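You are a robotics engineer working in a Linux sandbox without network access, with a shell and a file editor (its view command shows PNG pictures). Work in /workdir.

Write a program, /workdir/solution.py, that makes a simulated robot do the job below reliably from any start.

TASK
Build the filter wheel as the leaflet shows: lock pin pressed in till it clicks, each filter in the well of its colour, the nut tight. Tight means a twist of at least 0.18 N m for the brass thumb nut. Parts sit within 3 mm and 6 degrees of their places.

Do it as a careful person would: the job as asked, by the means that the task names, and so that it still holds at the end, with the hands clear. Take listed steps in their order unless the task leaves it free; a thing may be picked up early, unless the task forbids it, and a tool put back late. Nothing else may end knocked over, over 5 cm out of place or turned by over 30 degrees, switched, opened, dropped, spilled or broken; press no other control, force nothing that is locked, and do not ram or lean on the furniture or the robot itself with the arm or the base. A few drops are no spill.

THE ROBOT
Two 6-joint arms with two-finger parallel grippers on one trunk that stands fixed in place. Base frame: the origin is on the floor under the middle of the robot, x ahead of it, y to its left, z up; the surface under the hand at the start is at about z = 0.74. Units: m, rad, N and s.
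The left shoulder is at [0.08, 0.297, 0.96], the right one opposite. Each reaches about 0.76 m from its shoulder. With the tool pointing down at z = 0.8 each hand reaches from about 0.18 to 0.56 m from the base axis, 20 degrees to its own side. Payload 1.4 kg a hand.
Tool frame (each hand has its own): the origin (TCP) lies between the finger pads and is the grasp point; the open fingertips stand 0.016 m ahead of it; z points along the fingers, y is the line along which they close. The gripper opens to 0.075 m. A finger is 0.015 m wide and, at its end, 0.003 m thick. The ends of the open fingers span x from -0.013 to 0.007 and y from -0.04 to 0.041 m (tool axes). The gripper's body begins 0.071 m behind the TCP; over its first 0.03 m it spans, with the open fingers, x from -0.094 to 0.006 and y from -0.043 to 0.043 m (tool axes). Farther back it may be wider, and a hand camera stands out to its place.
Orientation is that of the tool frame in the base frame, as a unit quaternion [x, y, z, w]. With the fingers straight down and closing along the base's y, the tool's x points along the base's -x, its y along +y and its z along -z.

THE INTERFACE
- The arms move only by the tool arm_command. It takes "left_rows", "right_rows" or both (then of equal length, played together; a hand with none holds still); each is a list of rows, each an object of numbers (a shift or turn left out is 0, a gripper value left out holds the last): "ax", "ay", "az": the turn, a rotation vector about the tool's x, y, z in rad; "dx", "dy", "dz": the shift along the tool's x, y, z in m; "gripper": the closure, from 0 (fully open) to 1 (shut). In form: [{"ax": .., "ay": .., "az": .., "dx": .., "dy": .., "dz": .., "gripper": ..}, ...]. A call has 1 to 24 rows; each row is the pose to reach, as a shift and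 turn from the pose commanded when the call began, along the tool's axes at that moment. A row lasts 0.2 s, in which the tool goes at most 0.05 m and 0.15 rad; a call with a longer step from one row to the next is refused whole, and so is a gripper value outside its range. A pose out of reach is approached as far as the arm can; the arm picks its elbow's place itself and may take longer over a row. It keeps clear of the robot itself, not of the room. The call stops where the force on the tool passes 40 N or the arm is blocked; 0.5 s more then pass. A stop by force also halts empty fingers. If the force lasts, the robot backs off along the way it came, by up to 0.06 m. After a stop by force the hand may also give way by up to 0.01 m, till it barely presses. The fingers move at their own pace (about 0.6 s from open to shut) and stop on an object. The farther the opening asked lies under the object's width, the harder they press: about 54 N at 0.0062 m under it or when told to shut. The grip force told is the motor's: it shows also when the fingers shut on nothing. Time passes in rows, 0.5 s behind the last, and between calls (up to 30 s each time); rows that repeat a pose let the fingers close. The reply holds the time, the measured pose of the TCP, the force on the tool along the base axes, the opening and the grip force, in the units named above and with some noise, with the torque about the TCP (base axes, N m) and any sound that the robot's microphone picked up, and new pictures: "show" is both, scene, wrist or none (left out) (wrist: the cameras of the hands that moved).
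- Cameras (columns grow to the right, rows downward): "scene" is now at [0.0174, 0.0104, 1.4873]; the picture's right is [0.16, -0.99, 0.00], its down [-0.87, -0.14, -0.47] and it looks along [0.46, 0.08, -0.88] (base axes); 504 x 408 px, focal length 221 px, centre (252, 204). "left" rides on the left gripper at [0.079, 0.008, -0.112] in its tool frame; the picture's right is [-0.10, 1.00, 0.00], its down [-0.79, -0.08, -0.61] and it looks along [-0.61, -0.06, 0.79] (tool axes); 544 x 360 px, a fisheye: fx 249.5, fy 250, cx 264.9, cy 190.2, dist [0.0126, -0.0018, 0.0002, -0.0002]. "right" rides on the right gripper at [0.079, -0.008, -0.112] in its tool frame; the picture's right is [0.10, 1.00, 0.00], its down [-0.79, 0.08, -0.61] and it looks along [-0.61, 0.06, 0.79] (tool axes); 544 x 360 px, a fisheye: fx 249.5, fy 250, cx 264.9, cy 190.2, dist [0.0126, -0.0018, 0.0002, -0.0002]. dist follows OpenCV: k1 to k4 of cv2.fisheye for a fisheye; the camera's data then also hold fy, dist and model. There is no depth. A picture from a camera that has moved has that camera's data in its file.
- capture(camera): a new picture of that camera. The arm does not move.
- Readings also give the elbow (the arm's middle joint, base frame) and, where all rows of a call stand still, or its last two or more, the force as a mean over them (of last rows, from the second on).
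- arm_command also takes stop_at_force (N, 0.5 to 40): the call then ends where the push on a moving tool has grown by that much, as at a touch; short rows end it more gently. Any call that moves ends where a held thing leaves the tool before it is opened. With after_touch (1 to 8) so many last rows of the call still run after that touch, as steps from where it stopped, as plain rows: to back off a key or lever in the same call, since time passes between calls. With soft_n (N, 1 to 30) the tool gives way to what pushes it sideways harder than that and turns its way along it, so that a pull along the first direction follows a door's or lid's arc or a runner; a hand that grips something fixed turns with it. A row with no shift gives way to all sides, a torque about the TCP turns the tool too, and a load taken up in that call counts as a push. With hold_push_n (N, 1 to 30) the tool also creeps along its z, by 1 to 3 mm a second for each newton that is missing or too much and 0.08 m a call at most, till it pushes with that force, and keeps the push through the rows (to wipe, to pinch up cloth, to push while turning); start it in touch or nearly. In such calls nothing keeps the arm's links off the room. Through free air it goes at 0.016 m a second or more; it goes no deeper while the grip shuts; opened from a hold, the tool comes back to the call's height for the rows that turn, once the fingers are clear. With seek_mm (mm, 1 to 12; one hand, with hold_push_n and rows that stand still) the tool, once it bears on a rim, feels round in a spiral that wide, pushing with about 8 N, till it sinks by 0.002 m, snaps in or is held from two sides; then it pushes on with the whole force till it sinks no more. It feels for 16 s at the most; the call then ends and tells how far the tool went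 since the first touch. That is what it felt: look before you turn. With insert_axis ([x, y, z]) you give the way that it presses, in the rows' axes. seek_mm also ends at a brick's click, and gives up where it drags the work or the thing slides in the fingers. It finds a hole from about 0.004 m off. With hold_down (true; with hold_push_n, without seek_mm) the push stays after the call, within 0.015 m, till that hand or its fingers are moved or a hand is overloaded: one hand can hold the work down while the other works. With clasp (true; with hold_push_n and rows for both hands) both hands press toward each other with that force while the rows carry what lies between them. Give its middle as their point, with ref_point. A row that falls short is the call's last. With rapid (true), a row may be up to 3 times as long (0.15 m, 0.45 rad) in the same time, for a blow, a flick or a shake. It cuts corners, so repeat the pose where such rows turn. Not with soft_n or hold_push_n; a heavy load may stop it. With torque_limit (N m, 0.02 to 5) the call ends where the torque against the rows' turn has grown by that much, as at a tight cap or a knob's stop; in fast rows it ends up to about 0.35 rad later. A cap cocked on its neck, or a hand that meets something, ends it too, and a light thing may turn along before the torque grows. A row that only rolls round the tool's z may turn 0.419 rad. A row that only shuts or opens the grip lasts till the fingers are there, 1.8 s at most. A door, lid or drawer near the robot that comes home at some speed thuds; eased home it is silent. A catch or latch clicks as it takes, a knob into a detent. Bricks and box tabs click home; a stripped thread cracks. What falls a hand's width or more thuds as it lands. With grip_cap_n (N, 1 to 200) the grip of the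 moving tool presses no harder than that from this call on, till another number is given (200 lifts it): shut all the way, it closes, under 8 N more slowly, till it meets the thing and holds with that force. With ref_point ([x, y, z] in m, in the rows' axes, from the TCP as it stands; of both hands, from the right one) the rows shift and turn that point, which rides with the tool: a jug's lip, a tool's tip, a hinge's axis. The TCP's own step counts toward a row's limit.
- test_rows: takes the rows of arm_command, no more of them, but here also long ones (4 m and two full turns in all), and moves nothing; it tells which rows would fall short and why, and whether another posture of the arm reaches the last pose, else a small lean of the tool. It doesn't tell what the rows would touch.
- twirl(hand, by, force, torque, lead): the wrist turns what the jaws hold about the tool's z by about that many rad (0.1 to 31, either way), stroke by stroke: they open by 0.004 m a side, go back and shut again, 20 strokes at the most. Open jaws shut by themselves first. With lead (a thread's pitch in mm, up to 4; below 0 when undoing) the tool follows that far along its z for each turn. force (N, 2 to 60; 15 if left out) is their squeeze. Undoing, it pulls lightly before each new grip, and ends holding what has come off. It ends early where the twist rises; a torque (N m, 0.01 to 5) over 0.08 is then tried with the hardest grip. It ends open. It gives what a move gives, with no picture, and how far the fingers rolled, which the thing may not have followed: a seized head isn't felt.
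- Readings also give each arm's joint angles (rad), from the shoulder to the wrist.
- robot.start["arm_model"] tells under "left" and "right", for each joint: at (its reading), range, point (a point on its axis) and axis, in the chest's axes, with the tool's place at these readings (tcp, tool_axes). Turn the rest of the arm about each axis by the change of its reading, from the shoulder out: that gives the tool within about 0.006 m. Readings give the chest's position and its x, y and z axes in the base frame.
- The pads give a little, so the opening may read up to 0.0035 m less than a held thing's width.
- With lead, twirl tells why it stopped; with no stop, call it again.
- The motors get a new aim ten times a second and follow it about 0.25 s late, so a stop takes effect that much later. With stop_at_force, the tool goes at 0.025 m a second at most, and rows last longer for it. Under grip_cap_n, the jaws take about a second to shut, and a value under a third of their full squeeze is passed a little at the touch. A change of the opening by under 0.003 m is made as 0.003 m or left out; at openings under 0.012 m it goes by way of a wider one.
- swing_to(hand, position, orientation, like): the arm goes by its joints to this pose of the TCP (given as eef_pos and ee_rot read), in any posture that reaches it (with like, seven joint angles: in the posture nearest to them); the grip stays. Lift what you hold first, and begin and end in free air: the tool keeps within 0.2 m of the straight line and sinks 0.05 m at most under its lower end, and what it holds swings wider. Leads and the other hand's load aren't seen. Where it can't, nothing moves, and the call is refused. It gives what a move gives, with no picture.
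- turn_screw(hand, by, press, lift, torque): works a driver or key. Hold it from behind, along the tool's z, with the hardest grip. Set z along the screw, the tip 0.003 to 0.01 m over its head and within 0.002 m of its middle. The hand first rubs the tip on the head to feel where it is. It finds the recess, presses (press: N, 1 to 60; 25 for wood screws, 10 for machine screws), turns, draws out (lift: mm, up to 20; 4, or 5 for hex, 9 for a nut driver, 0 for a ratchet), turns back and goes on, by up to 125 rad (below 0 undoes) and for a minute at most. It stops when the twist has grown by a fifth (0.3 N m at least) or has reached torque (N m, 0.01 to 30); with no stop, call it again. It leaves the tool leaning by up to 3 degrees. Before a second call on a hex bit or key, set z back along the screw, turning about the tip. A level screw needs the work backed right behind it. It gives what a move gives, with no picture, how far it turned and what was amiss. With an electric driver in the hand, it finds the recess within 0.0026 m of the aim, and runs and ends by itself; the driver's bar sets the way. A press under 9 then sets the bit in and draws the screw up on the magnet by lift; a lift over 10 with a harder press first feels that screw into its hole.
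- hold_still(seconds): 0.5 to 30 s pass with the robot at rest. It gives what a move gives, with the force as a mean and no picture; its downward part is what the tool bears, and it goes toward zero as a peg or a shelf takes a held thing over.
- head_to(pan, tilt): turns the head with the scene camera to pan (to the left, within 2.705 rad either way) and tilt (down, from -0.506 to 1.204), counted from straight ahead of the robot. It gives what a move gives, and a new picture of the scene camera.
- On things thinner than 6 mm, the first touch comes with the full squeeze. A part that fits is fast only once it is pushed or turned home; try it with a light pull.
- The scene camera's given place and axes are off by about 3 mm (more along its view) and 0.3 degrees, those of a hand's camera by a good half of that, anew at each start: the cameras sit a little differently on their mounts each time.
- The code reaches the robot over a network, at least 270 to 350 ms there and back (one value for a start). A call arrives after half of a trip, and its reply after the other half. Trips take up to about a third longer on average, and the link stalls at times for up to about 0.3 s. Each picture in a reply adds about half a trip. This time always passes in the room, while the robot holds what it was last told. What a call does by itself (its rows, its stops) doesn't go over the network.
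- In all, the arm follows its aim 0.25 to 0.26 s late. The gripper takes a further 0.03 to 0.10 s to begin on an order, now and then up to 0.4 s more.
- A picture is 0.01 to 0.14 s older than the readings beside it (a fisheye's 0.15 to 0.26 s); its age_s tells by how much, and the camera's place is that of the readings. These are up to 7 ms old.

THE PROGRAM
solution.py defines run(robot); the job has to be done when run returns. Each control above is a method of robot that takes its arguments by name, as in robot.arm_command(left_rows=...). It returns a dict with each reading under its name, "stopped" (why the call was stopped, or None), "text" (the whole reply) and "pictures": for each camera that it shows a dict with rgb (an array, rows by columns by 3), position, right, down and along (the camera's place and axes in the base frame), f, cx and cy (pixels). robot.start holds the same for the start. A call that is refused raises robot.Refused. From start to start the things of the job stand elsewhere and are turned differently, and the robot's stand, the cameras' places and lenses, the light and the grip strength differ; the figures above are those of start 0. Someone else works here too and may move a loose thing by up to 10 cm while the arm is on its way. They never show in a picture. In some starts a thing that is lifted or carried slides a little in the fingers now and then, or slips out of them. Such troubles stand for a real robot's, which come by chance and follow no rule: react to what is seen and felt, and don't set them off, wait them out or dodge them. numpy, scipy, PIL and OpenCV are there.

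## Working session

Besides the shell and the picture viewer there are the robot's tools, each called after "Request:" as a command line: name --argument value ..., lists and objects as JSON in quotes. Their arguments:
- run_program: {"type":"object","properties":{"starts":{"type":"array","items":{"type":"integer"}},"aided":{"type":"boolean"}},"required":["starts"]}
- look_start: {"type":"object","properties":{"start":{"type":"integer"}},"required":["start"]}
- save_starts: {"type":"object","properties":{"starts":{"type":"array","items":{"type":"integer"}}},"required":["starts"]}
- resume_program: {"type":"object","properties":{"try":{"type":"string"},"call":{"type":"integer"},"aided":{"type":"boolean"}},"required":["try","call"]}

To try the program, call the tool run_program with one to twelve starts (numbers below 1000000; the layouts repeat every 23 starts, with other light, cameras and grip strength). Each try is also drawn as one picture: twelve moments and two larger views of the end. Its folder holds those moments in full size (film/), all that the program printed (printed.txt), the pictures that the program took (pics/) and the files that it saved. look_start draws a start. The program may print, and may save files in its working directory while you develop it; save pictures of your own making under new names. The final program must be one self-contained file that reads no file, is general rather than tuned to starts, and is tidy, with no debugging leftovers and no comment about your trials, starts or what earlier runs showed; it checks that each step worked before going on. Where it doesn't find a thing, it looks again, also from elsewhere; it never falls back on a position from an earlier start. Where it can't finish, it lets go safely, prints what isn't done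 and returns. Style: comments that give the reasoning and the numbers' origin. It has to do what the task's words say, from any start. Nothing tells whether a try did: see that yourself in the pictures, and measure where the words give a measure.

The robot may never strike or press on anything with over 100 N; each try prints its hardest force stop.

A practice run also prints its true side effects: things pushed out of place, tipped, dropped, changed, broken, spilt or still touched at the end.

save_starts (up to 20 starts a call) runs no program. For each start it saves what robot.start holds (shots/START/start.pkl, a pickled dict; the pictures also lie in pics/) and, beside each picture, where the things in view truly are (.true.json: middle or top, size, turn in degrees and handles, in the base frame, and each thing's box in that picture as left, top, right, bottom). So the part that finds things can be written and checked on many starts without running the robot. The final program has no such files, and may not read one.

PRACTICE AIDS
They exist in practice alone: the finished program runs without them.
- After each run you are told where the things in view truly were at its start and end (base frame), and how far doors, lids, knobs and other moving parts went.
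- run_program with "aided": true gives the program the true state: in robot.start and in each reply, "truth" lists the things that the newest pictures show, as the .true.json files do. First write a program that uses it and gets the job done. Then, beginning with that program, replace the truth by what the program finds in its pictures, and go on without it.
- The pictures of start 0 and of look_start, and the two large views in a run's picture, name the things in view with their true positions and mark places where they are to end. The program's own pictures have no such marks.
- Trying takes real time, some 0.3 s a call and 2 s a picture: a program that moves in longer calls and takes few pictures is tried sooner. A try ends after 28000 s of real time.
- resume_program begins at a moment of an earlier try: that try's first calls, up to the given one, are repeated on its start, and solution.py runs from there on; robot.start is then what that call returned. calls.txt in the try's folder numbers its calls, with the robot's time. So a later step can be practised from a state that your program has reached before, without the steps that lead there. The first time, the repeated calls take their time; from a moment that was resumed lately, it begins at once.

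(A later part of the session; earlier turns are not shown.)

```bash
cd /workdir; sed -n 1,340p src/c_vision.py
```

```text
# ---------------------------------------------------------------- what is where
#
# One Kalman filter holds the errors of all poses: parts, cameras, and the arms' joints. The
# pictures then place the parts relative to the real fingers, whatever the motors read.

class Belief:
    def __init__(self):
        self.x, self.P = np.zeros(0), np.zeros((0, 0))

    def add(self, spread):
        slot = np.arange(len(spread)) + len(self.x)
        self.x, self.P = np.pad(self.x, (0, len(slot))), np.pad(self.P, (0, len(slot)))
        self.loosen(slot, spread)
        return slot

    def loosen(self, slot, spread):
        self.P[slot, slot] += np.square(spread)

    def fade(self, slot, keep, spread):
        """Keep only a share of what is known about these errors."""
        self.x[slot] *= keep
        self.P[slot] *= np.reshape(keep, (-1, 1))
        self.P[:, slot] *= keep
        self.loosen(slot, np.sqrt(1 - np.square(keep)) * spread)

    def solve(self, prior, H, miss, weight):
        """One Gauss-Newton step on the measurements and the prior; gives the new covariance."""
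        weighted = H.T * weight
        P = np.linalg.solve(np.eye(len(prior)) + self.P @ weighted @ H, self.P)
        self.x = prior + P @ (weighted @ (miss + H @ (self.x - prior)))
        return (P + P.T) / 2


def spreads(side, up, tilt, turn):
    """Standard deviations of a pose, from mm and degrees."""
    return np.array([side * MM, side * MM, up * MM, tilt * DEG, tilt * DEG, turn * DEG])


class Frame:
    """A pose relative to a parent frame (None: the base), with six errors in the belief."""

    def __init__(self, belief, parent, p, R, spread):
        self.belief, self.slot = belief, belief.add(np.zeros(6))
        self.put(parent, p, R, spread)

    def put(self, parent, p, R, spread):
        self.parent, self.p, self.R = parent, np.array(p, float), R
        self.belief.fade(self.slot, np.zeros(6), spread)

    def local(self):
        error = self.belief.x[self.slot]
        return self.p + error[:3], rot(error[3:]) @ self.R

    def pose(self):
        p, R = self.local()
        if self.parent is None:
            return p, R
        origin, axes = self.parent.pose()
        return origin + axes @ p, axes @ R

    def point(self, offset):
        p, R = self.pose()
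        return p + R @ offset

    def jacobian(self, at):
        """How each error shifts (rows 0-2) and turns (3-5) a point that rides on this frame."""
        if self.parent is None:
            J, axes = np.zeros((6, len(self.belief.x))), np.eye(3)
        else:
            J, axes = self.parent.jacobian(at), self.parent.pose()[1]
        J[:3, self.slot[:3]] = J[3:, self.slot[3:]] = axes
        J[:3, self.slot[3:]] = -skew(at - self.pose()[0]) @ axes
        return J

    def attach(self, parent, spread):
        """From now on ride on another frame, from the present pose and with what is known of it."""
        (p, R), (origin, axes) = self.pose(), parent.pose()
        change = np.eye(len(self.belief.x))
        change[self.slot] = np.kron(np.eye(2), axes.T) @ (self.jacobian(p) - parent.jacobian(p))
        self.belief.P = change @ self.belief.P @ change.T
        self.belief.x[self.slot] = 0
        self.parent, self.p, self.R = parent, axes.T @ (p - origin), axes.T @ R
        self.belief.loosen(self.slot, spread)


class Body(Frame):
    """A part: a frame with a shape."""

    def __init__(self, belief, name):
        super().__init__(belief, None, np.zeros(3), np.eye(3), np.zeros(6))
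        self.name, self.solids, self.known = name, SHAPES[name], False
        self.middle = self.solids[0].middle
        self.span = max(np.linalg.norm(s.middle - self.middle) + s.span for s in self.solids)
        self.loose = np.zeros(6)        # how it can get out of place where it is now


class Hand:
    """The true pose of a tool. The arm's mount is off a little, and each joint is off from its
    reading by a constant, by a sag that goes with its load, and by a rest that changes as the
    arm moves (play, mostly)."""

    OFFSET = np.array([12, 18, 18, 45, 30, 50]) * 1e-3      # the 2 to 6 degrees sit in the wrist
    SAG = np.array([0, 0.4, 1.8, 8, 1, 0]) * 1e-3           # rad per N m of Chain.loads
    REST = np.array([2.5, 1.5, 2.5, 2.5, 1.5, 1.5]) * 1e-3
    name = 'hand'

    def __init__(self, belief, start, side):
        self.belief, self.side, self.chain = belief, side, Chain(start, side)
        self.slot = belief.add(np.r_[self.OFFSET, 0.5 * self.SAG + 5e-4, self.REST])
        self.mount = Frame(belief, None, self.chain.shoulder, np.eye(3),
                           np.array([10 * MM, 4 * MM, 4 * MM, 0.005, 0.015, 0]))
        # At the start the tool's pose is known from the arm's model, to more digits than it reads.
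        self.q, self.push, picture = self.chain.home, np.zeros(6), start['pictures'][side]
        self.lens_at = self.chain.tool.T @ (picture['position'] - self.chain.tcp)
        self.lens_axes = self.chain.tool.T @ camera_axes(picture)
        self.camera = Frame(belief, self, self.lens_at, self.lens_axes, spreads(1.6, 1.8, 0.15, 0.15))
        self.middle, self.span = np.array([-0.02, 0, -0.03]), 0.2
        self.read(start)

    def read(self, reply, aim=None):
        # Angles and quaternion come rounded to about 0.1 degrees; a picture's axes are finer.
        picture = (reply.get('pictures') or {}).get(self.side)
        angles = np.array(reply[self.side + '_joint angles'])[Chain.JOINTS]
        R = camera_axes(picture) @ self.lens_axes.T if picture else self.chain.forward(angles)[1]
        q = self.chain.inverse(np.array(reply[self.side + '_eef_pos']), R, bend=0)[0]
        keep = np.full(6, np.exp(-np.linalg.norm(q - self.q) / 1.0))
        keep[0] *= np.exp(-abs(q[0] - self.q[0]) / 0.01)    # the base joint has play both ways
        # What a joint lags behind its aim, beyond its friction, is a push, and that bends the arm too.
        lag = np.zeros(6) if aim is None else aim - q
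        push = Chain.STIFF * (lag - np.clip(lag, -abs(Chain.STICK), abs(Chain.STICK)))
        self.belief.fade(self.slot[12:], keep * np.exp(-np.linalg.norm(push - self.push) / 5), self.REST)
        self.q, self.push, self.torque = q, push, self.chain.loads(q) - push
        self.opening = reply[self.side + '_opening']
        self.solids = hand_shape(self.opening)

    def error(self, torque):
        offset, sag, rest = self.belief.x[self.slot].reshape(3, 6)
        return offset + (self.SAG + sag) * torque + rest

    def pose_at(self, q, torque=None):
        p, R = self.chain.forward(q + self.error(self.chain.loads(q) if torque is None else torque))[:2]
        origin, axes = self.mount.pose()
        return origin + axes @ (p - self.chain.shoulder), axes @ R

    def pose(self):
        return self.pose_at(self.q, self.torque)

    def joints_for(self, p, R):
        """The joint readings at which the tool truly has this pose, and their margin."""
        origin, axes = self.mount.pose()
        q, margin = self.chain.inverse(self.chain.shoulder + (p - origin) @ axes, axes.T @ R)
        q = q - self.error(self.chain.loads(q))
        return q, min(margin, np.min(q - self.chain.low), np.min(self.chain.high - q))

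    def jacobian(self, at):
        joints = self.chain.forward(self.q + self.error(self.torque))[2]
        joints[:3] -= skew(at - self.pose()[0]) @ joints[3:]
        J = self.mount.jacobian(at)
        J[:, self.slot] = np.hstack([joints, joints * self.torque, joints])
        return J


def camera_axes(picture):
    axes = np.array([picture['right'], picture['down'], picture['along']], float).T
    return Rotation.from_matrix(axes).as_matrix()


def cast(scene, eye, rays):
    """Trace rays into a list of (body, place, axes): distance, colour, and index of the body."""
    depth, colour = np.full(len(rays), np.inf), np.ones((len(rays), 3))
    owner = np.full(len(rays), -1)
    for k, (body, p, R) in enumerate(scene):
        origin, local = (eye - p) @ R, rays @ R
        if not passing(origin, local, body).size:
            continue
        for solid in body.solids:
            some = passing(origin, local, solid)
            if some.size:
                reach, normals = solid.hit(origin, local[some])
                first = reach < depth[some]
                some = some[first]
                depth[some], owner[some] = reach[first], k
                colour[some] = np.outer(np.interp(normals[first] @ R[2], (-1, 0, 1), (0.1, 0.35, 1)), solid.colour)
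    return depth, colour, owner


def passing(origin, rays, thing):
    """Which rays pass through a thing's bounding sphere."""
    offset = thing.middle - origin
    square = offset @ offset - thing.span ** 2
    return np.flatnonzero(rays @ offset > (np.sqrt(square) if square > 0 else -np.inf))


def sample(image, pixels, how=cv2.INTER_LINEAR):
    return cv2.remap(image, pixels.astype(np.float32), None, how, borderMode=cv2.BORDER_REPLICATE)


def blur(image, sigma):
    return cv2.GaussianBlur(image, (0, 0), sigma)


def features(colour):
    """Log brightness and two log colour ratios: a shadow or a colour cast only shifts them."""
    mix = np.array([[1, 1, 1], [2.5, -2.5, 0], [1.25, 1.25, -2.5]]).T / 3
    floor = 0.05 + 0.08 * colour.max(-1, keepdims=True)
    return (np.log(colour + floor) @ mix).astype(np.float32)


def outlines(image):
    """The direction of each edge as a doubled angle, of a length that goes to 1 with its contrast.
    Metal may be brighter or darker than what is behind it; this is the same either way."""
    slopes = (cv2.Sobel(image, cv2.CV_32F, *order, scale=1 / 8) for order in ((1, 0), (0, 1)))
    gx, gy = (slope - blur(slope, 2) for slope in slopes)       # a shadow's even slope is no edge
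    xx, yy, xy = (blur(np.sum(term, axis=2), 0.7) for term in (gx * gx, gy * gy, gx * gy))
    return np.dstack([xx - yy, 2 * xy]) / (xx + yy + 0.025 ** 2)[..., None]


class View:
    """A picture, and the frame of the camera that took it."""

    def __init__(self, picture, camera):
        self.camera, self.lens = camera, Lens(picture)
        # Blur mixes light, not its code, so edges are measured in linear light.
        light = (np.asarray(picture['rgb'], np.float32) / 255) ** 2.2
        self.size = np.array(light.shape[1::-1])
        # The table is the largest bright surface; its colour serves as white.
        flat = light[::4, ::4].reshape(-1, 3)
        ranked = flat[np.argsort(flat.sum(1))]
        white = np.median(ranked[int(0.7 * len(flat)):int(0.95 * len(flat))], axis=0)
        self.light = light / white
        self.features = features(self.light)

    def project(self, points):
        p, R = self.camera.pose()
        return self.lens.project((points - p) @ R)

    def rays(self, pixels):
        return self.lens.rays(pixels) @ self.camera.pose()[1].T

    def inside(self, pixels):
        ok = np.all((pixels > 3) & (pixels < self.size - 4), axis=-1)
        if self.lens.bend is not None:      # the fisheye's corners are black
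            ok &= np.linalg.norm(pixels - self.lens.centre, axis=-1) < 258
        return ok

    def slopes(self, points):
        """Pixels per metre at these points: one 2 x 3 matrix each."""
        moved = self.project(points[:, None] + np.vstack([np.zeros(3), 1e-5 * np.eye(3)]))
        return (moved[:, 1:] - moved[:, :1]).transpose(0, 2, 1) / 1e-5

    def sensitivity(self, body, points, slopes):
        """How the belief's errors move points of a body along directions of the picture."""
        origin = body.pose()[0]
        relative = body.jacobian(origin) - self.camera.jacobian(origin)
        return np.hstack([slopes, np.cross(points - origin, slopes)]) @ relative

    def template(self, scene, k, absent=False):
        """Render the scene's k-th body, and what rides on it, with a rim of its surroundings;
        or, if absent, the same patch without it.

        Gives the pixel grid, features, weights, and the share of the body that can be seen."""
        body, p, R = scene[k]
        eye = self.camera.pose()[0]
        ring = np.array([polar(1.15 * body.span, angle * DEG) for angle in range(15, 360, 30)])
        middle = p + R @ body.middle
        toward = unit(middle - eye)
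        across = unit(np.cross(toward, self.camera.pose()[1][:, 0]))
        outline = self.project(middle + ring[:, :2] @ [across, np.cross(toward, across)])
        low, high = np.maximum(outline.min(0) - 3, -30), np.minimum(outline.max(0) + 3, self.size + 30)
        if np.any(high - low < 6) or toward @ self.camera.pose()[1][:, 2] < 0:
            return None
        step = max(1, int(np.ceil(max(high - low) / 64)))
        grid = np.stack(np.meshgrid(*[np.arange(int(a), b, step) for a, b in zip(low, high)]), -1)
        rays = self.rays(grid.reshape(-1, 2))
        _, colour, owner = cast(scene, eye, rays)
        owner = owner.reshape(grid.shape[:2])
        usable = self.inside(grid) & ~np.isnan(colour[:, 0]).reshape(owner.shape)
        riders = [i for i, thing in enumerate(scene) if i == k or getattr(thing[0], 'parent', None) is body]
        own = np.isin(owner, riders) & usable
        whole = np.sum(cast(scene[k:k + 1], eye, rays)[2] == 0)
        if own.sum() < 12:
            return None
        rim = 2 * int(np.clip(0.15 * np.sqrt(own.sum()), 2, 4)) + 1
        weight = cv2.dilate(own.astype(np.uint8), np.ones((rim, rim))) * usable
        hand = np.isin(owner, [i for i, thing in enumerate(scene) if thing[0].name == 'hand'])
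        weight *= 1 - cv2.dilate(hand.astype(np.uint8), np.ones((3, 3)))
        if absent:
            colour = cast([thing for i, thing in enumerate(scene) if i not in riders], eye, rays)[1]
        looks = features(blur(np.nan_to_num(colour, nan=0.1).reshape(*owner.shape, 3), 0.7))
        return grid, looks, weight.astype(np.float32), own.sum() / whole

    def evidence(self, scene, k):
        """Other things may look like the k-th body: only what it explains beyond them counts."""
        drawn = [self.template(scene, k, absent) for absent in (False, True)]
        present, absent = (self.match(*d[:3], 2)[0].max() if d else 0 for d in drawn)
        return present - max(absent, 0) ** 2

    def match(self, grid, looks, weight, reach, shaded=True):
        """Agreement (-1 to 1) of a template with the picture, for each shift up to reach px."""
        step = grid[0, 1, 0] - grid[0, 0, 0]
        count = int(np.ceil(reach / step))
        spans = [grid[0, 0, i] + step * np.arange(-count, grid.shape[1 - i] + count) for i in (0, 1)]
        patch = sample(blur(self.features, 0.4 * step) if step > 1 else self.features,
                       np.stack(np.meshgrid(*spans), -1))
        weight = weight / (weight.sum() + 1e-6)

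        def mean(image, kernel=weight):
            return cv2.matchTemplate(image, kernel, cv2.TM_CCORR)

        def likeness(seen, drawn, level=0.0):
            power = mean(np.sum(seen ** 2, axis=2)) - level + np.sum(weight * np.sum(drawn ** 2, axis=2))
            return 2 * mean(seen, drawn * weight[..., None]) / (power + 1e-3)

        lines = outlines(looks)
        agreement = likeness(outlines(patch), lines * np.linalg.norm(lines, axis=2, keepdims=True))
        if shaded:
            level = sum(mean(plane) ** 2 for plane in cv2.split(patch))
            agreement = (2 * agreement + likeness(patch, looks - np.tensordot(weight, looks, 2), level)) / 3
        shifts = step * np.arange(-count, count + 1)
        return agreement, np.stack(np.meshgrid(shifts, shifts), -1)

    def edges(self, scene, k):
        """Points on the visible edges of the scene's k-th body, in its own axes, with their
        tangents and the step in colour to be expected across them."""
        body, p, R = scene[k]
        eye = self.camera.pose()[0]
        origin = (eye - p) @ R
        pixel = max(np.linalg.norm(body.middle - origin), 0.12) / self.lens.f[0]
        found = []
        for solid in body.solids:
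            for points, tangents, outward, rounding in solid.curves(4 * pixel):
                sight = unit(points - origin)
                side = unit(np.cross(sight, tangents))
                if outward is None:     # a wall's outline: where the line of sight grazes it
                    back = rounding / np.linalg.norm(np.cross(points - origin, tangents), axis=1)[:, None]
                    side = side * np.sqrt(np.maximum(1 - back ** 2, 0)) - back * np.cross(tangents, side)
                else:                   # a rounded edge: its outline if it has one, else its middle
                    facing = np.sum(side * outward, axis=1, keepdims=True)
                    side = np.where(np.abs(facing) > 0.7, side * np.sign(facing), outward)
```

```bash
cd /workdir; sed -n 341,680p src/c_vision.py
```

```text
                slack = np.full((len(points), 1), 0 if outward is None else rounding)
                found.append(np.hstack([points + rounding * side, tangents, slack]))
        points, tangents, slack = np.split(np.vstack(found), [3, 6], axis=1)
        world = p + points @ R.T
        pixels, normals, _ = self.across(world, tangents @ R.T)
        aside = normals * (1.2 + 0.5 * slack / pixel)
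        depth, colour, _ = cast(scene, eye, self.rays(np.vstack([pixels, pixels - aside, pixels + aside])))
        _, before, after = np.split(colour, 3)
        contrast = np.linalg.norm(np.sqrt(after) - np.sqrt(before), axis=1)
        keep = depth[:len(points)] > np.linalg.norm(world - eye, axis=1) - 1.5 * MM - 1.5 * slack[:, 0]
        keep &= self.inside(pixels) & (contrast > 0.2)
        return points[keep], tangents[keep], unit(after - before)[keep]

    def across(self, points, tangents):
        """Pixels of edge points, the edge's normals there, and pixels per metre along those."""
        slopes = self.slopes(points)
        normals = unit(np.einsum('nij,nj->ni', slopes, tangents))[:, ::-1] * [-1, 1]
        return self.project(points), normals, np.einsum('ni,nij->nj', normals, slopes)

    def measure(self, body, points, tangents, steps, reach):
        """Find the edges within reach px: sensitivities, misses in px, and trust (0 to 1)."""
        p, R = body.pose()
        world = p + points @ R.T
        pixels, normals, slopes = self.across(world, tangents @ R.T)
        offsets = np.arange(-reach - 1, reach + 1.01, 0.25)
        track = pixels[:, None] + offsets[:, None] * normals[:, None]
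        along = (normals[:, ::-1] * [-1, 1])[:, None]
        profile = sum(sample(self.light, track + k * along, cv2.INTER_CUBIC) for k in (-1, 0, 1)) / 3
        rise = np.einsum('nsc,nc->ns', profile[:, 4:] - profile[:, :-4], steps)
        if body.name == 'washer':       # bright steel, or dull grey
            rise = np.abs(rise)
        before, peak, after = rise[:, :-2], rise[:, 1:-1], rise[:, 2:]
        offsets = offsets[3:-3]
        score = np.where((peak >= before) & (peak > after), peak, 0) * np.exp(-(offsets / reach) ** 2)
        best = np.arange(len(points)), score.argmax(1)
        a, b, c = before[best], peak[best], after[best]
        miss = offsets[best[1]] + 0.125 * np.clip((a - c) / (a - 2 * b + c - 1e-9), -1, 1)
        if body.span < 0.06:    # blur would pass for a change of size, so its distance is left alone
            sight = unit(p + R @ body.middle - self.camera.pose()[0])
            slopes = slopes - np.outer(slopes @ sight, sight)
        # Grain grows about as the root of the brightness.
        strength = np.maximum(b, 0) * (score[best] > 0) / np.sqrt(np.abs(profile).mean((1, 2)) + 0.02)
        return self.sensitivity(body, world, slopes), miss, np.clip(strength / 0.25 - 0.2, 0, 1)


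Find = namedtuple('Find', 'score place yaw tilt')


class World:
    """The parts, the hands and the cameras, as far as the pictures have shown them."""

    def __init__(self, start):
        self.belief = Belief()
        self.table = Frame(self.belief, None, TABLE * EZ, np.eye(3), spreads(0, 2, 0, 0))
        self.head = Frame(self.belief, None, np.zeros(3), np.eye(3), np.zeros(6))
        self.hands = {side: Hand(self.belief, start, side) for side in ('left', 'right')}
        self.parts = {name: Body(self.belief, name) for name in SHAPES}

    def head_view(self, picture):
        self.head.put(None, picture['position'], camera_axes(picture), spreads(3, 4, 0.3, 0.3))
        return View(picture, self.head)

    def scene(self, view=None):
        things = [part for part in self.parts.values() if part.known]
        if view is not None and view.camera.parent is not None:
            things.append(view.camera.parent)
        return [(thing, *thing.pose()) for thing in things]

    @staticmethod
    def resting(name, place, yaw, tilt):
        """A part's pose over the table, when it rests on a level surface at this place."""
        R = rot(yaw * EZ) @ rot(-tilt * EY)
        return (place + underside(name, tilt) * EZ - R @ waist(name) if tilt else place), R

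    def lay(self, part, place, yaw, tilt=0.0):
        """Take it that a part rests there. On top of other things it may well be askew."""
        part.loose = spreads(10, 0.1, 0.1, 10) if place[2] == 0 else spreads(6, 5, 12, 12)
        part.put(self.table, *self.resting(part.name, place, yaw, tilt), part.loose)
        part.known = True

    def grasp(self, part, hand):
        """Shut jaws have centred the part and squared its axis; it may yet pivot or slide in them."""
        part.attach(hand, np.array([0.4 * MM, 2 * MM, 0.4 * MM, 2 * DEG, 1 * DEG, 2 * DEG]))
        part.loose = np.array([3 * MM, 0.3 * MM, 3 * MM, 1 * DEG, 8 * DEG, 1 * DEG])
        p, R = part.local()
        lever, H = R @ waist(part.name), np.zeros((2, len(self.belief.x)))
        H[:, part.slot] = np.r_[EY, np.cross(lever, EY)], np.r_[0 * EY, np.cross(R[:, 2], EY)]
        miss = -np.array([p[1] + lever[1], R[1, 2]])
        self.belief.P = self.belief.solve(self.belief.x.copy(), H, miss, np.array([0.2 * MM, 0.5 * DEG]) ** -2)

    def candidates(self, view, part, low, high, tilt=0.0, level=0.0):
        """Search a rectangle for a part resting at a level over the table: a list of Finds."""
        eye, top = view.camera.pose()[0], self.table.pose()[0]
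        p, R = self.resting(part.name, level * EZ, 0, tilt)
        height = top[2] + (level if part.name == 'leaflet' else (p + R @ part.middle)[2])
        turns = part.name in ('lamp', 'turret') or np.sin(tilt) > 0.5
        yaws = (np.arange(-18, 19, 3) if part.name == 'leaflet' else np.arange(0, 360, 10 if turns else 360)) * DEG
        around = [thing for thing in self.scene(view) if thing[0] is not part and thing[0] not in self.riders(part)]

        def staged(place, yaw, others=()):
            p, R = self.resting(part.name, np.r_[place[:2], level], yaw, tilt)
            riders = [(body, p + top + R @ body.local()[0], R @ body.local()[1]) for body in self.riders(part)]
            return [(part, p + top, R), *riders, *(around if level else others)]

        def peaks(place, drawn, reach, count):
            agreement, shifts = view.match(*drawn[:3], reach)
            tops = (agreement == cv2.dilate(agreement, np.ones((5, 5)))) & (agreement > 0.25)
            order = np.argsort(-agreement[tops])[:count]
            rays = view.rays(view.project(np.array([*place[:2], height])) + shifts[tops][order])
            return zip(agreement[tops][order], eye + rays * (height - eye[2]) / rays[:, 2:])

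        # A part looks much the same over a tile that is a quarter of its distance wide.
        tile = 0.25 * np.linalg.norm(np.r_[(low + high) / 2, height] - eye)
        counts = np.ceil((high - low) / tile).astype(int)
        rough = []
        for index in np.ndindex(*counts):
            place = low + (np.array(index) + 0.5) * (high - low) / counts
            drawn = [d for d in (view.template(staged(place, yaw), 0) for yaw in yaws[::3]) if d is not None]
            drawn = [d for d in drawn if d[0].shape == drawn[0][0].shape]
            if drawn:
                blend = drawn[0][0], np.mean([d[1] for d in drawn], 0), np.max([d[2] for d in drawn], 0)
                scale = np.abs(view.slopes(np.array([[*place, height]]))[0, :, :2]).sum(1).max()
                rough += [(score, spot) for score, spot in peaks(place, blend, 0.55 * tile * scale, 3)
                          if np.all((spot[:2] > low) & (spot[:2] < high))]
        found, tried = [], []
        for _, spot in sorted(rough, key=lambda entry: -entry[0]):
            if len(tried) < (4 if part.span > 0.06 else 8) and all(
                    np.linalg.norm(spot - old) > min(part.span, 0.06) for old in tried):
                tried.append(spot)
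                drawn = [(view.template(staged(spot, yaw, around), 0), yaw) for yaw in yaws]
                fits = [Find(score, np.r_[place[:2], level], yaw, tilt) for d, yaw in drawn if d and d[3] > 0.4
                        for score, place in peaks(spot, d, 0.12 * np.ptp(d[0][0, :, 0]) + 2, 1)]
                if fits:
                    best = max(fits, key=lambda fit: fit.score)
                    found.append(best._replace(score=view.evidence(staged(best.place, best.yaw, around), 0)))
        # It has to lie clear of the other things, and on top of something.
        return sorted((find for find in found
                       if self.room(np.r_[find.place[:2], height][None], part, *self.riders(part))[0] > 2 * MM
                       and (not level or self.room((find.place + top)[None], part)[0] < 8 * MM)),
                      key=lambda find: -find.score)

    def riders(self, part):
        return [body for body in self.parts.values() if body.parent is part and body.known]

    def search(self, view, part, centre, reach):
        """Look for a part around a point, also fallen over or lying on the lamp; best Find first."""
        tilts = dict(lamp=[0], turret=[0], keeper=[0], holder=[0], pin=[90], collar=[0, 90], diffuser=[0, 90],
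                     washer=[0, 90]).get(part.name, [0, 90, 180])
        lamp, places = self.parts['lamp'], [(0.0, centre[:2] - reach, centre[:2] + reach)]
        if lamp.known and part is not lamp:
            low = np.maximum(centre[:2] - reach, lamp.pose()[0][:2] - 0.11)
            high = np.minimum(centre[:2] + reach, lamp.pose()[0][:2] + 0.11)
            levels = [38 * MM] + [level for name, level in (('turret', 59 * MM), ('keeper', 74 * MM))
                                  if self.parts[name].parent is lamp]
            places += [(level, low, high) for level in levels if np.all(high > low)]
        return sorted((find for (level, low, high), tilt in itertools.product(places, tilts)
                       for find in self.candidates(view, part, low, high, tilt * DEG, level)),
                      key=lambda find: -find.score)

    def shows(self, view, part):
        """How strongly (up to 1) a picture shows the part where it is believed to be."""
        scene = self.scene(view)
        return view.evidence(scene, [thing[0] for thing in scene].index(part))

    def identify(self, view, part):
        """Which loose part this is: cells differ in colour, the washer from the diffuser by its bore."""
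        names = [name for name in next((group for group in TWINS if part.name in group), [part.name])
                 if name == part.name or self.parts[name].parent is not self.parts['lamp']]
        scene = self.scene(view)
        drawn = view.template(scene, [thing[0] for thing in scene].index(part))
        if drawn and part.name in TINTS:
            chroma = np.linalg.norm(drawn[1][..., 1:], axis=2) * drawn[2]
            hue = np.median(sample(view.features, drawn[0])[chroma > 0.8 * chroma.max(), 1:], axis=0)
            return max(names, key=lambda name: unit(features(np.array(TINTS[name]))[1:]) @ hue)
        if drawn and 'washer' in names and len(names) > 1 and abs(part.pose()[1][2, 2]) > 0.9:
            face = crown(part) + np.stack(np.meshgrid(np.arange(-12, 13), np.arange(-12, 13), 0), -1)[:, :, 0] * MM
            shade = blur(sample(view.features, view.project(face))[..., 0], 1)
            pit = cv2.morphologyEx(shade, cv2.MORPH_BLACKHAT, np.ones((11, 11)))[7:-7, 7:-7].max()
            return 'washer' if pit > 0.4 else 'diffuser'
        return part.name

    def exchange(self, part, twin):
        """Two parts have been taken for each other."""
        for field in ('slot', 'parent', 'p', 'R', 'known', 'loose'):
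            mine, theirs = getattr(part, field), getattr(twin, field)
            setattr(part, field, theirs)
            setattr(twin, field, mine)

    def face_pin(self, view):
        """The pin's head looks alike both ways round; turn it to where the shaft's streaks show."""
        pin = self.parts['pin']
        middle, axis = pin.point(waist('pin')), pin.pose()[1][:, 2]
        across = unit(np.cross(axis, middle - view.camera.pose()[0]))
        along, aside = np.meshgrid(np.linspace(13, 21, 9) * MM, np.linspace(-5, 5, 21) * MM)

        def streaks(way):
            pixels = view.project(middle + along[..., None] * way + aside[..., None] * across)
            steps = np.diff(np.median(sample(view.features, pixels)[..., 0], axis=1))
            return np.abs(steps).sum() - abs(steps.sum())       # a plain edge counts for nothing

        if streaks(axis) > streaks(-axis):
            p, R = pin.local()
            pin.put(pin.parent, p + 2 * R @ waist('pin'), R @ rot(np.pi * EX), spreads(1, 1, 1, 3))

    def find_table_edge(self, view):
        """The table's front edge is the step from dark to bright that runs along the base's y."""
        x, y = np.meshgrid(np.arange(0.12, 0.5, 0.002), np.arange(-0.25, 0.45, 0.01))
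        ground = sample(view.light, view.project(np.dstack([x, y, np.full_like(x, TABLE)])))
        profile = np.median(np.minimum(ground.mean(2), 1.0), axis=0)
        edge = x[0, 2 + np.argmax(profile[4:] - profile[:-4])]
        self.lay(self.parts['floor'], np.array([edge + 5 * MM, 0, 0]), 0)

    def survey(self, view):
        """Find the parts not yet known anywhere within the arms' reach."""
        if not self.parts['floor'].known:
            self.find_table_edge(view)
        low, high = np.array([self.parts['floor'].p[0] - 0.01, -0.5]), np.array([0.85, 0.75])
        for name in ('lamp', 'turret', 'leaflet'):
            part = self.parts[name]
            found = [] if part.known else self.candidates(view, part, low, high)
            if found and found[0].score > (0.25 if name == 'leaflet' else 0.45):
                self.lay(part, *found[0][1:])
        # The small parts resemble each other, so the spots are shared out among them as a whole.
        wanted = [part for part in self.parts.values() if not part.known and part.span < 0.06]
        spots, offers = [], {}
        for i, part in enumerate(wanted):
            for find in self.candidates(view, part, low, high, 90 * DEG * (part.name == 'pin')):
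                if find.score > 0.45:
                    near = [j for j, spot in enumerate(spots) if np.linalg.norm(spot - find.place) < 16 * MM]
                    spots += [] if near else [find.place]
                    offers.setdefault((i, near[0] if near else len(spots) - 1), find)
        worth = np.zeros((len(wanted), len(spots)))
        for pair, find in offers.items():
            worth[pair] = find.score ** 3
        for pair in zip(*linear_sum_assignment(-worth)):
            if pair in offers:
                self.lay(wanted[pair[0]], *offers[pair][1:])
        self.observe(view)
        for part in wanted:
            if part.known and part.name in TINTS:
                self.exchange(part, self.parts[self.identify(view, part)])

    def room(self, points, *apart):
        """How far each point is from the nearest known thing, those named left out."""
        room = np.full(len(points), np.inf)
        centre = points.mean(0)
        extent = np.linalg.norm(points - centre, axis=1).max()
        for body, p, R in self.scene():
            near = np.linalg.norm(p + R @ body.middle - centre) < body.span + extent + 0.05
            if near and body not in apart and body.name != 'floor':
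                local = (points - p) @ R
                room = np.minimum(room, np.min([solid.gap(local) for solid in body.solids], axis=0))
        return room

    def clearance(self, p, R, spheres, *apart):
        """Least distance of spheres on a tool with this pose from the robot, the table and the things."""
        points = p + spheres[:, :3] @ R.T
        room = [self.room(points, *apart), TRUNK.gap(points), points[:, 2] - self.table.pose()[0][2]]
        return np.min(room - spheres[:, 3])

    def spot(self, view, scene, k):
        """Match the scene's k-th body near its place. Gives the agreement, the sensitivities of
        its place in the picture, its miss there, and that miss's spread in px; or None."""
        body, p, R = scene[k]
        drawn = view.template(scene, k)
        if drawn is None or drawn[3] < 0.3:
            return None
        centre = (p + R @ body.middle)[None]
        H = view.sensitivity(body, np.repeat(centre, 2, 0), view.slopes(centre)[0])
        doubt = 3 * np.sqrt(np.linalg.eigvalsh(H @ self.belief.P @ H.T)[-1]) + 4
        reach = min(doubt + 0.5 * np.linalg.norm(H[:, body.slot] * body.loose), 70)
        agreement, shifts = view.match(*drawn[:3], reach, shaded=body.name not in PALE)
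        # Things mostly stay put: a match far from the expected place has to be clearly better.
        merit = agreement + 0.1 * np.exp(-np.sum(shifts ** 2, axis=2) / doubt ** 2)
        best = np.unravel_index(merit.argmax(), merit.shape)
        step = shifts[0, 1, 0] - shifts[0, 0, 0]
        return agreement[best], H, shifts[best], 0.6 * step + 0.1 * np.linalg.norm(shifts[best]) + 0.3

    def observe(self, view):
        """Bring the belief into line with a picture.

        Gives each part's agreement with it, for the parts that should be in plain view."""
        belief, scene = self.belief, self.scene(view)
        agreements, spotted = {}, {}
        for k, (body, _, _) in enumerate(scene):
            found = None if body.name in ('hand', 'floor', 'leaflet') else self.spot(view, scene, k)
            if found:
                agreements[body.name] = found[0]
                if found[0] > (0.65 if body.parent is view.camera.parent else 0.5):
                    spotted[body] = found[1:]
        self.sort_out(spotted)
        prior = belief.x.copy()
        if spotted:
            H, miss, sigma = (np.concatenate([entry[i] * np.ones((2, 1) if i == 0 else 2)
                                              for entry in spotted.values()]) for i in range(3))
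            belief.solve(prior, H, miss, sigma ** -2.0)
        hand = view.camera.parent
        bodies = list(spotted) + [body for body, _, _ in scene if hand in (body, getattr(body, 'parent', 0))]
        P = belief.P
        for reaches in ((6, 4.5), (3.5, 2.5), (2, 1.5)):
            scene, rims = self.scene(view), {}
            for k, (body, _, _) in enumerate(scene):
                if body in bodies:
                    outline = view.edges(scene, k)
                    if len(outline[0]) >= 6:
                        rims[body] = outline
            for reach in reaches if rims else ():
                rows = []
                for body, outline in rims.items():
                    H, miss, trust = view.measure(body, *outline, reach)
                    # The errors along one outline hang together: it counts as 12 to 30 points.
                    share = min(1, (30 if body.span > 0.06 else 12) / len(miss))
                    rows.append((H, miss, share * trust / (0.3 ** 2 + (0.9 * miss / reach) ** 2)))
                P = belief.solve(prior, *map(np.concatenate, zip(*rows)))
        belief.P = P
        return agreements

    def sort_out(self, spotted):
        """A part found where the others don't allow it has been moved: free its place."""
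        freed = []
        while spotted:
            bodies = list(spotted)
            H = np.vstack([spotted[body][0] for body in bodies])
            miss = np.concatenate([spotted[body][1] for body in bodies])
            noise = np.repeat([spotted[body][2] ** 2 for body in bodies], 2)
            inverse = np.linalg.inv(H @ self.belief.P @ H.T + np.diag(noise))
            pull = (inverse @ miss).reshape(-1, 2)
            odd = [v @ np.linalg.solve(inverse[2 * i:2 * i + 2, 2 * i:2 * i + 2], v) for i, v in enumerate(pull)]
            if max(odd) < 11:       # chi-square with two degrees of freedom, 99.6 %
                return
            body = bodies[int(np.argmax(odd))]
            if body in freed:
                del spotted[body]
            else:
                freed.append(body)
                self.belief.loosen(body.slot, body.loose)
```

```bash
cd /workdir; cat dev/dj.py; cat tmp/st1.py; cat L; cat tmp/ed.py
```

```text
"""Dev harness: runs the Job with logging against the truth."""
from dv import *
import core,traceback,os
class Rec(Log):
    def __getattr__(s,name):
        fn=Log.__getattr__(s,name)
        def call(**kw):
            r=fn(**kw)
            s.rec.append((s.n,name,kw,{k:({c:{a:b for a,b in p.items() if a!='rgb'} for c,p in v.items()} if k=='pictures' and v else v) for k,v in r.items()}))
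            return r
        return call
R=None
def err(part):
    t=R.now.get(part.name)
    return '-' if t is None else '%s'%((centre(part)-t['c'])*1e3).round(1)
def rel(job,part):
    T=R.T; n=part.name
    if n not in R.now or 'lamp' not in T: return '-'
    return '%s t%d'%((rot(-T['lamp']['yaw']*DEG*EZ)@(T[n]['c']-T['lamp']['c']*[1,1,0]-TABLE*EZ-MID[n]*MM*EZ)*1e3-SEATS[n][0]*1e3).round(1),T[n]['tilt'])
def tilt(part): return np.arccos(np.clip(part.pose()[1][2,2],-1,1))/DEG
def lean(arm): z=arm.hand.pose()[1]; return np.arcsin(z[:,2]@np.cross(z[:,1],EZ))/DEG
class DJob(Job):
    def tell(s,tag,part): R.say('  %s #%d bel %s t%.0f true %s agr %.2f lamp %.2f'%(tag,R.n,(s.offset(part)*1e3).round(1),tilt(part),rel(s,part),s.arm.seen.get(part.name,-1),s.arm.seen.get('lamp',-1)))
    def advance(s,part):
        if not (part.known and s.lamp.known and s.placed(part)) or part.name in('pin','nut'):
            s.save(); R.say('STEP',part.name,'#%d'%R.n,'err',((centre(part)-R.T[part.name]['c'])*1e3).round(0) if part.known and part.name in R.T else part.known)
        return Job.advance(s,part)
    def confirm(s,part):
        if s.arm.seen.get(part.name,1)<.7: R.say('  confirm #%d'%R.n,part.name,'%.2f'%s.arm.seen.get(part.name,-1),err(part))
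        Job.confirm(s,part)
    def grip(s,part,leg):
        R.say(' grip',leg.arm.side,'merit %.1f'%leg.merit,'tilt %.0f>%.0f'%(leg.start.tilt/DEG,leg.end.tilt/DEG),'to',leg.end.middle); Job.grip(s,part,leg)
        R.say('  held #%d lean %.0f open %.1f agr %.2f err %s tilt %.0f true %s'%(R.n,lean(s.arm),s.arm.hand.opening*1e3,s.arm.seen.get(part.name,-1),err(part),tilt(part),R.T.get(part.name,{}).get('tilt')))
    def lower(s,*a,**k):
        if s.arm.held: s.tell('above',s.arm.held)
        Job.lower(s,*a,**k)
        if s.arm.held: s.tell('lower',s.arm.held)
    def seated(s,part): ok=Job.seated(s,part); s.tell('seated %s %s %.2f'%(part.name,ok,s.world.shows(s.arm.view,part)),part); return ok
    def locate(s,part): R.say(' LOCATE',part.name,R.T.get(part.name)); Job.locate(s,part); R.say(' located',err(part),'tilt %.0f'%tilt(part),R.T.get(part.name))
    def inspect(s,part,find): R.say('  inspect #%d %.2f'%(R.n,find.score),find.place*1e3,'tilt %.0f'%(find.tilt/DEG)); return Job.inspect(s,part,find)
    def slide(s,part,way): R.say(' SLIDE',way[0].side,way[2],R.T.get(part.name)); Job.slide(s,part,way); R.say('  slid',err(part),R.T.get(part.name))
    def recover(s,t): R.say('RECOVER #%d'%R.n,t); s.save(t); Job.recover(s,t)
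    def align_turret(s):
        n=R.n; Job.align_turret(s); R.say(' aligned #%d-%d true'%(n,R.n),R.T['turret']['yaw']-R.T['lamp']['yaw'] if 'turret' in R.T else '')
    def release(s,*p):
        a=s.arm
        if a.held.name=='nut': R.say('  nut #%d twist %.2f z %.1f true %s'%(R.n,a.reply[a.side+'_ft_torque'][2],a.held.pose()[0][2]*1e3-740,R.T.get('nut',{}).get('z')))
        return Job.release(s,*p)
    def push(s,f): part=s.arm.held; Job.push(s,f); s.tell('push %d %s'%(f,s.clicked),part)
    def save(s,t=None):
        s.pending=None if t is None else (str(t),t.part.name if isinstance(t,Lost) else None)
        s.hook(None); pickle.dump((s,R.T),open('ck%d.pkl'%R.n,'wb')); s.hook(R)
    def hook(s,r):
        s.robot=r
        for a in s.arms: a.robot=r
    def resume(s):
        if s.pending: s.recover(Lost(s.parts[s.pending[1]]) if s.pending[1] else Trouble(s.pending[0]))
        for stage in STAGES:
            if not s.done>=set(stage): s.complete([s.parts[n] for n in stage])
        s.use(None)
def go(robot,ck=None,body=None):
    global R
    import shutil; shutil.copy(core.__file__,"core_used.py"); R=Rec(robot); t0=time.time(); core.print=lambda *a: R.say('>>',*a); res='ok'
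    if ck:
        job,T=pickle.load(open(ck,'rb')); R.T={**T,**R.T}; R.now={}; R.n=int(ck.split('ck')[-1][:-4]); job.hook(R)
    else: R.now={}; job=DJob(R)
    try:
        if body: body(job,R)
        elif ck: job.resume()
        else: job.build()
    except Trouble as e: res='TROUBLE %s'%e; job.give_up()
    except Exception: res='EXC'; R.say(traceback.format_exc())
    R.head_to(pan=.15,tilt=1.0)
    pickle.dump((robot.start,R.rec),open('rec.pkl','wb'))
    R.say('END',res,'done',len(job.done),'calls',R.n,'real %.0f'%(time.time()-t0),'|',*['%s %s'%(n[:3],rel(job,job.parts[n])) for n in SEATS if n in R.now])
    print(res,len(job.done))
import sys,glob,re,numpy as np
np.set_printoptions(linewidth=200,suppress=True,precision=1)
rows=[]
for pre in sys.argv[1:]:
  for d in sorted(glob.glob('/workdir/runs/%s_*'%pre)):
    cur=None; per={}
    for l in open(d+'/log.txt'):
        if l.startswith('STEP'): name=l.split()[1]
        if l.startswith(' grip'): side=l.split()[1]; first=True
        if l.startswith('  held'): lean=float(l.split()[3])
        m=re.match(r'  above #(\d+) bel \[([^]]*)\] t\d+ true \[([^]]*)\]',l)
        if m and first:
            first=False; b=np.array(m[2].split(),float); t=np.array(m[3].split(),float)
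            if np.hypot(*b[:2])<15 and name!='pin': rows.append((name,side,lean,np.hypot(*b[:2]),np.hypot(*(t-b)[:2]),np.hypot(*t[:2]))); per.setdefault(side,[]).append(np.r_[b[:2],(t-b)[:2]])
    print(d[-11:],*['%s n%d lag %s sd %.1f | err rms %.1f'%(s[0],len(v),np.mean(v,0)[:2],np.std(v,0)[:2].mean(),np.sqrt(np.mean(np.sum(np.array(v)[:,2:]**2,1)))) for s,v in sorted(per.items())],sep='   ')
A=np.array([r[2:] for r in rows])
for lo,hi in((-60,5),(5,25),(25,35),(35,45),(45,70)):
    m=(A[:,0]>lo)&(A[:,0]<=hi); print(lo,hi,m.sum(),'lag',np.percentile(A[m,1],[50,90,100]),'err',np.percentile(A[m,2],[50,90,100]),'tot',np.percentile(A[m,3],[50,90,100]))
#!/bin/bash
# prints a run's log without plain calls; -a keeps them; -s short
f=$(ls -d /workdir/runs/$1* | head -1)/log.txt
if [ "$2" = -a ]; then cut -c1-220 $f
elif [ "$2" = -s ]; then grep -E '^(>>|END|Traceback|\w*Error| LOCATE| located| SLIDE)|seated \w+ False' $f | cut -c1-${3:-150}; grep -E '^  #[0-9]+ .*(STOP|heard|out of reach)' $f | sed -E 's/ F \[[^]]*\] open [0-9.]+ [0-9.]+//' | cut -c1-${3:-150}
else grep -v -E '^  #[0-9]+ ' $f | cut -c1-200; grep -E '^  #[0-9]+ .*(STOP|heard|out of reach)' $f | cut -c1-200; fi
def sub(f,a,b):
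    f='/workdir/src/'+f.replace('.py','')+'.py'; s=open(f).read(); assert s.count(a)==1,(f,s.count(a),a); open(f,'w').write(s.replace(a,b))
def cut(f,a,b,new):
    """replace from the start of a up to (not including) b"""
    f='/workdir/src/'+f.replace('.py','')+'.py'; s=open(f).read(); assert s.count(a)==1,(f,s.count(a),a); i=s.index(a); j=s.index(b,i+1) if b else len(s); open(f,'w').write(s[:i]+new+s[j:])
```

```bash
cd /workdir; ls runs/038_start2 runs/038_start2/film | head -40; cat runs/038_start2/printed.txt | tail -20; head -5 runs/038_start2/calls.txt; tail -3 runs/038_start2/calls.txt; du -sh runs; df -h . | tail -1
```

```text
runs/038_start2:
calls.txt
ck126.pkl
ck139.pkl
ck155.pkl
ck176.pkl
ck195.pkl
ck21.pkl
ck211.pkl
ck238.pkl
ck251.pkl
ck267.pkl
ck283.pkl
ck3.pkl
ck301.pkl
ck325.pkl
ck339.pkl
ck356.pkl
ck373.pkl
ck377.pkl
ck38.pkl
ck385.pkl
ck393.pkl
ck404.pkl
ck419.pkl
ck55.pkl
ck85.pkl
ck98.pkl
core_used.py
film
film.png
log.txt
pics
printed.txt
rec.pkl
solution.py

runs/038_start2/film:
00_0s.png
01_59s.png
ok 13
1 4.7 s arm_command
2 9.6 s arm_command
3 10.9 s head_to
4 24.0 s arm_command
5 26.0 s arm_command
537 1837.6 s arm_command
538 1842.8 s arm_command
539 1844.2 s head_to
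8.7G	runs
/dev/vda        252G   13G   69G  16% /
```

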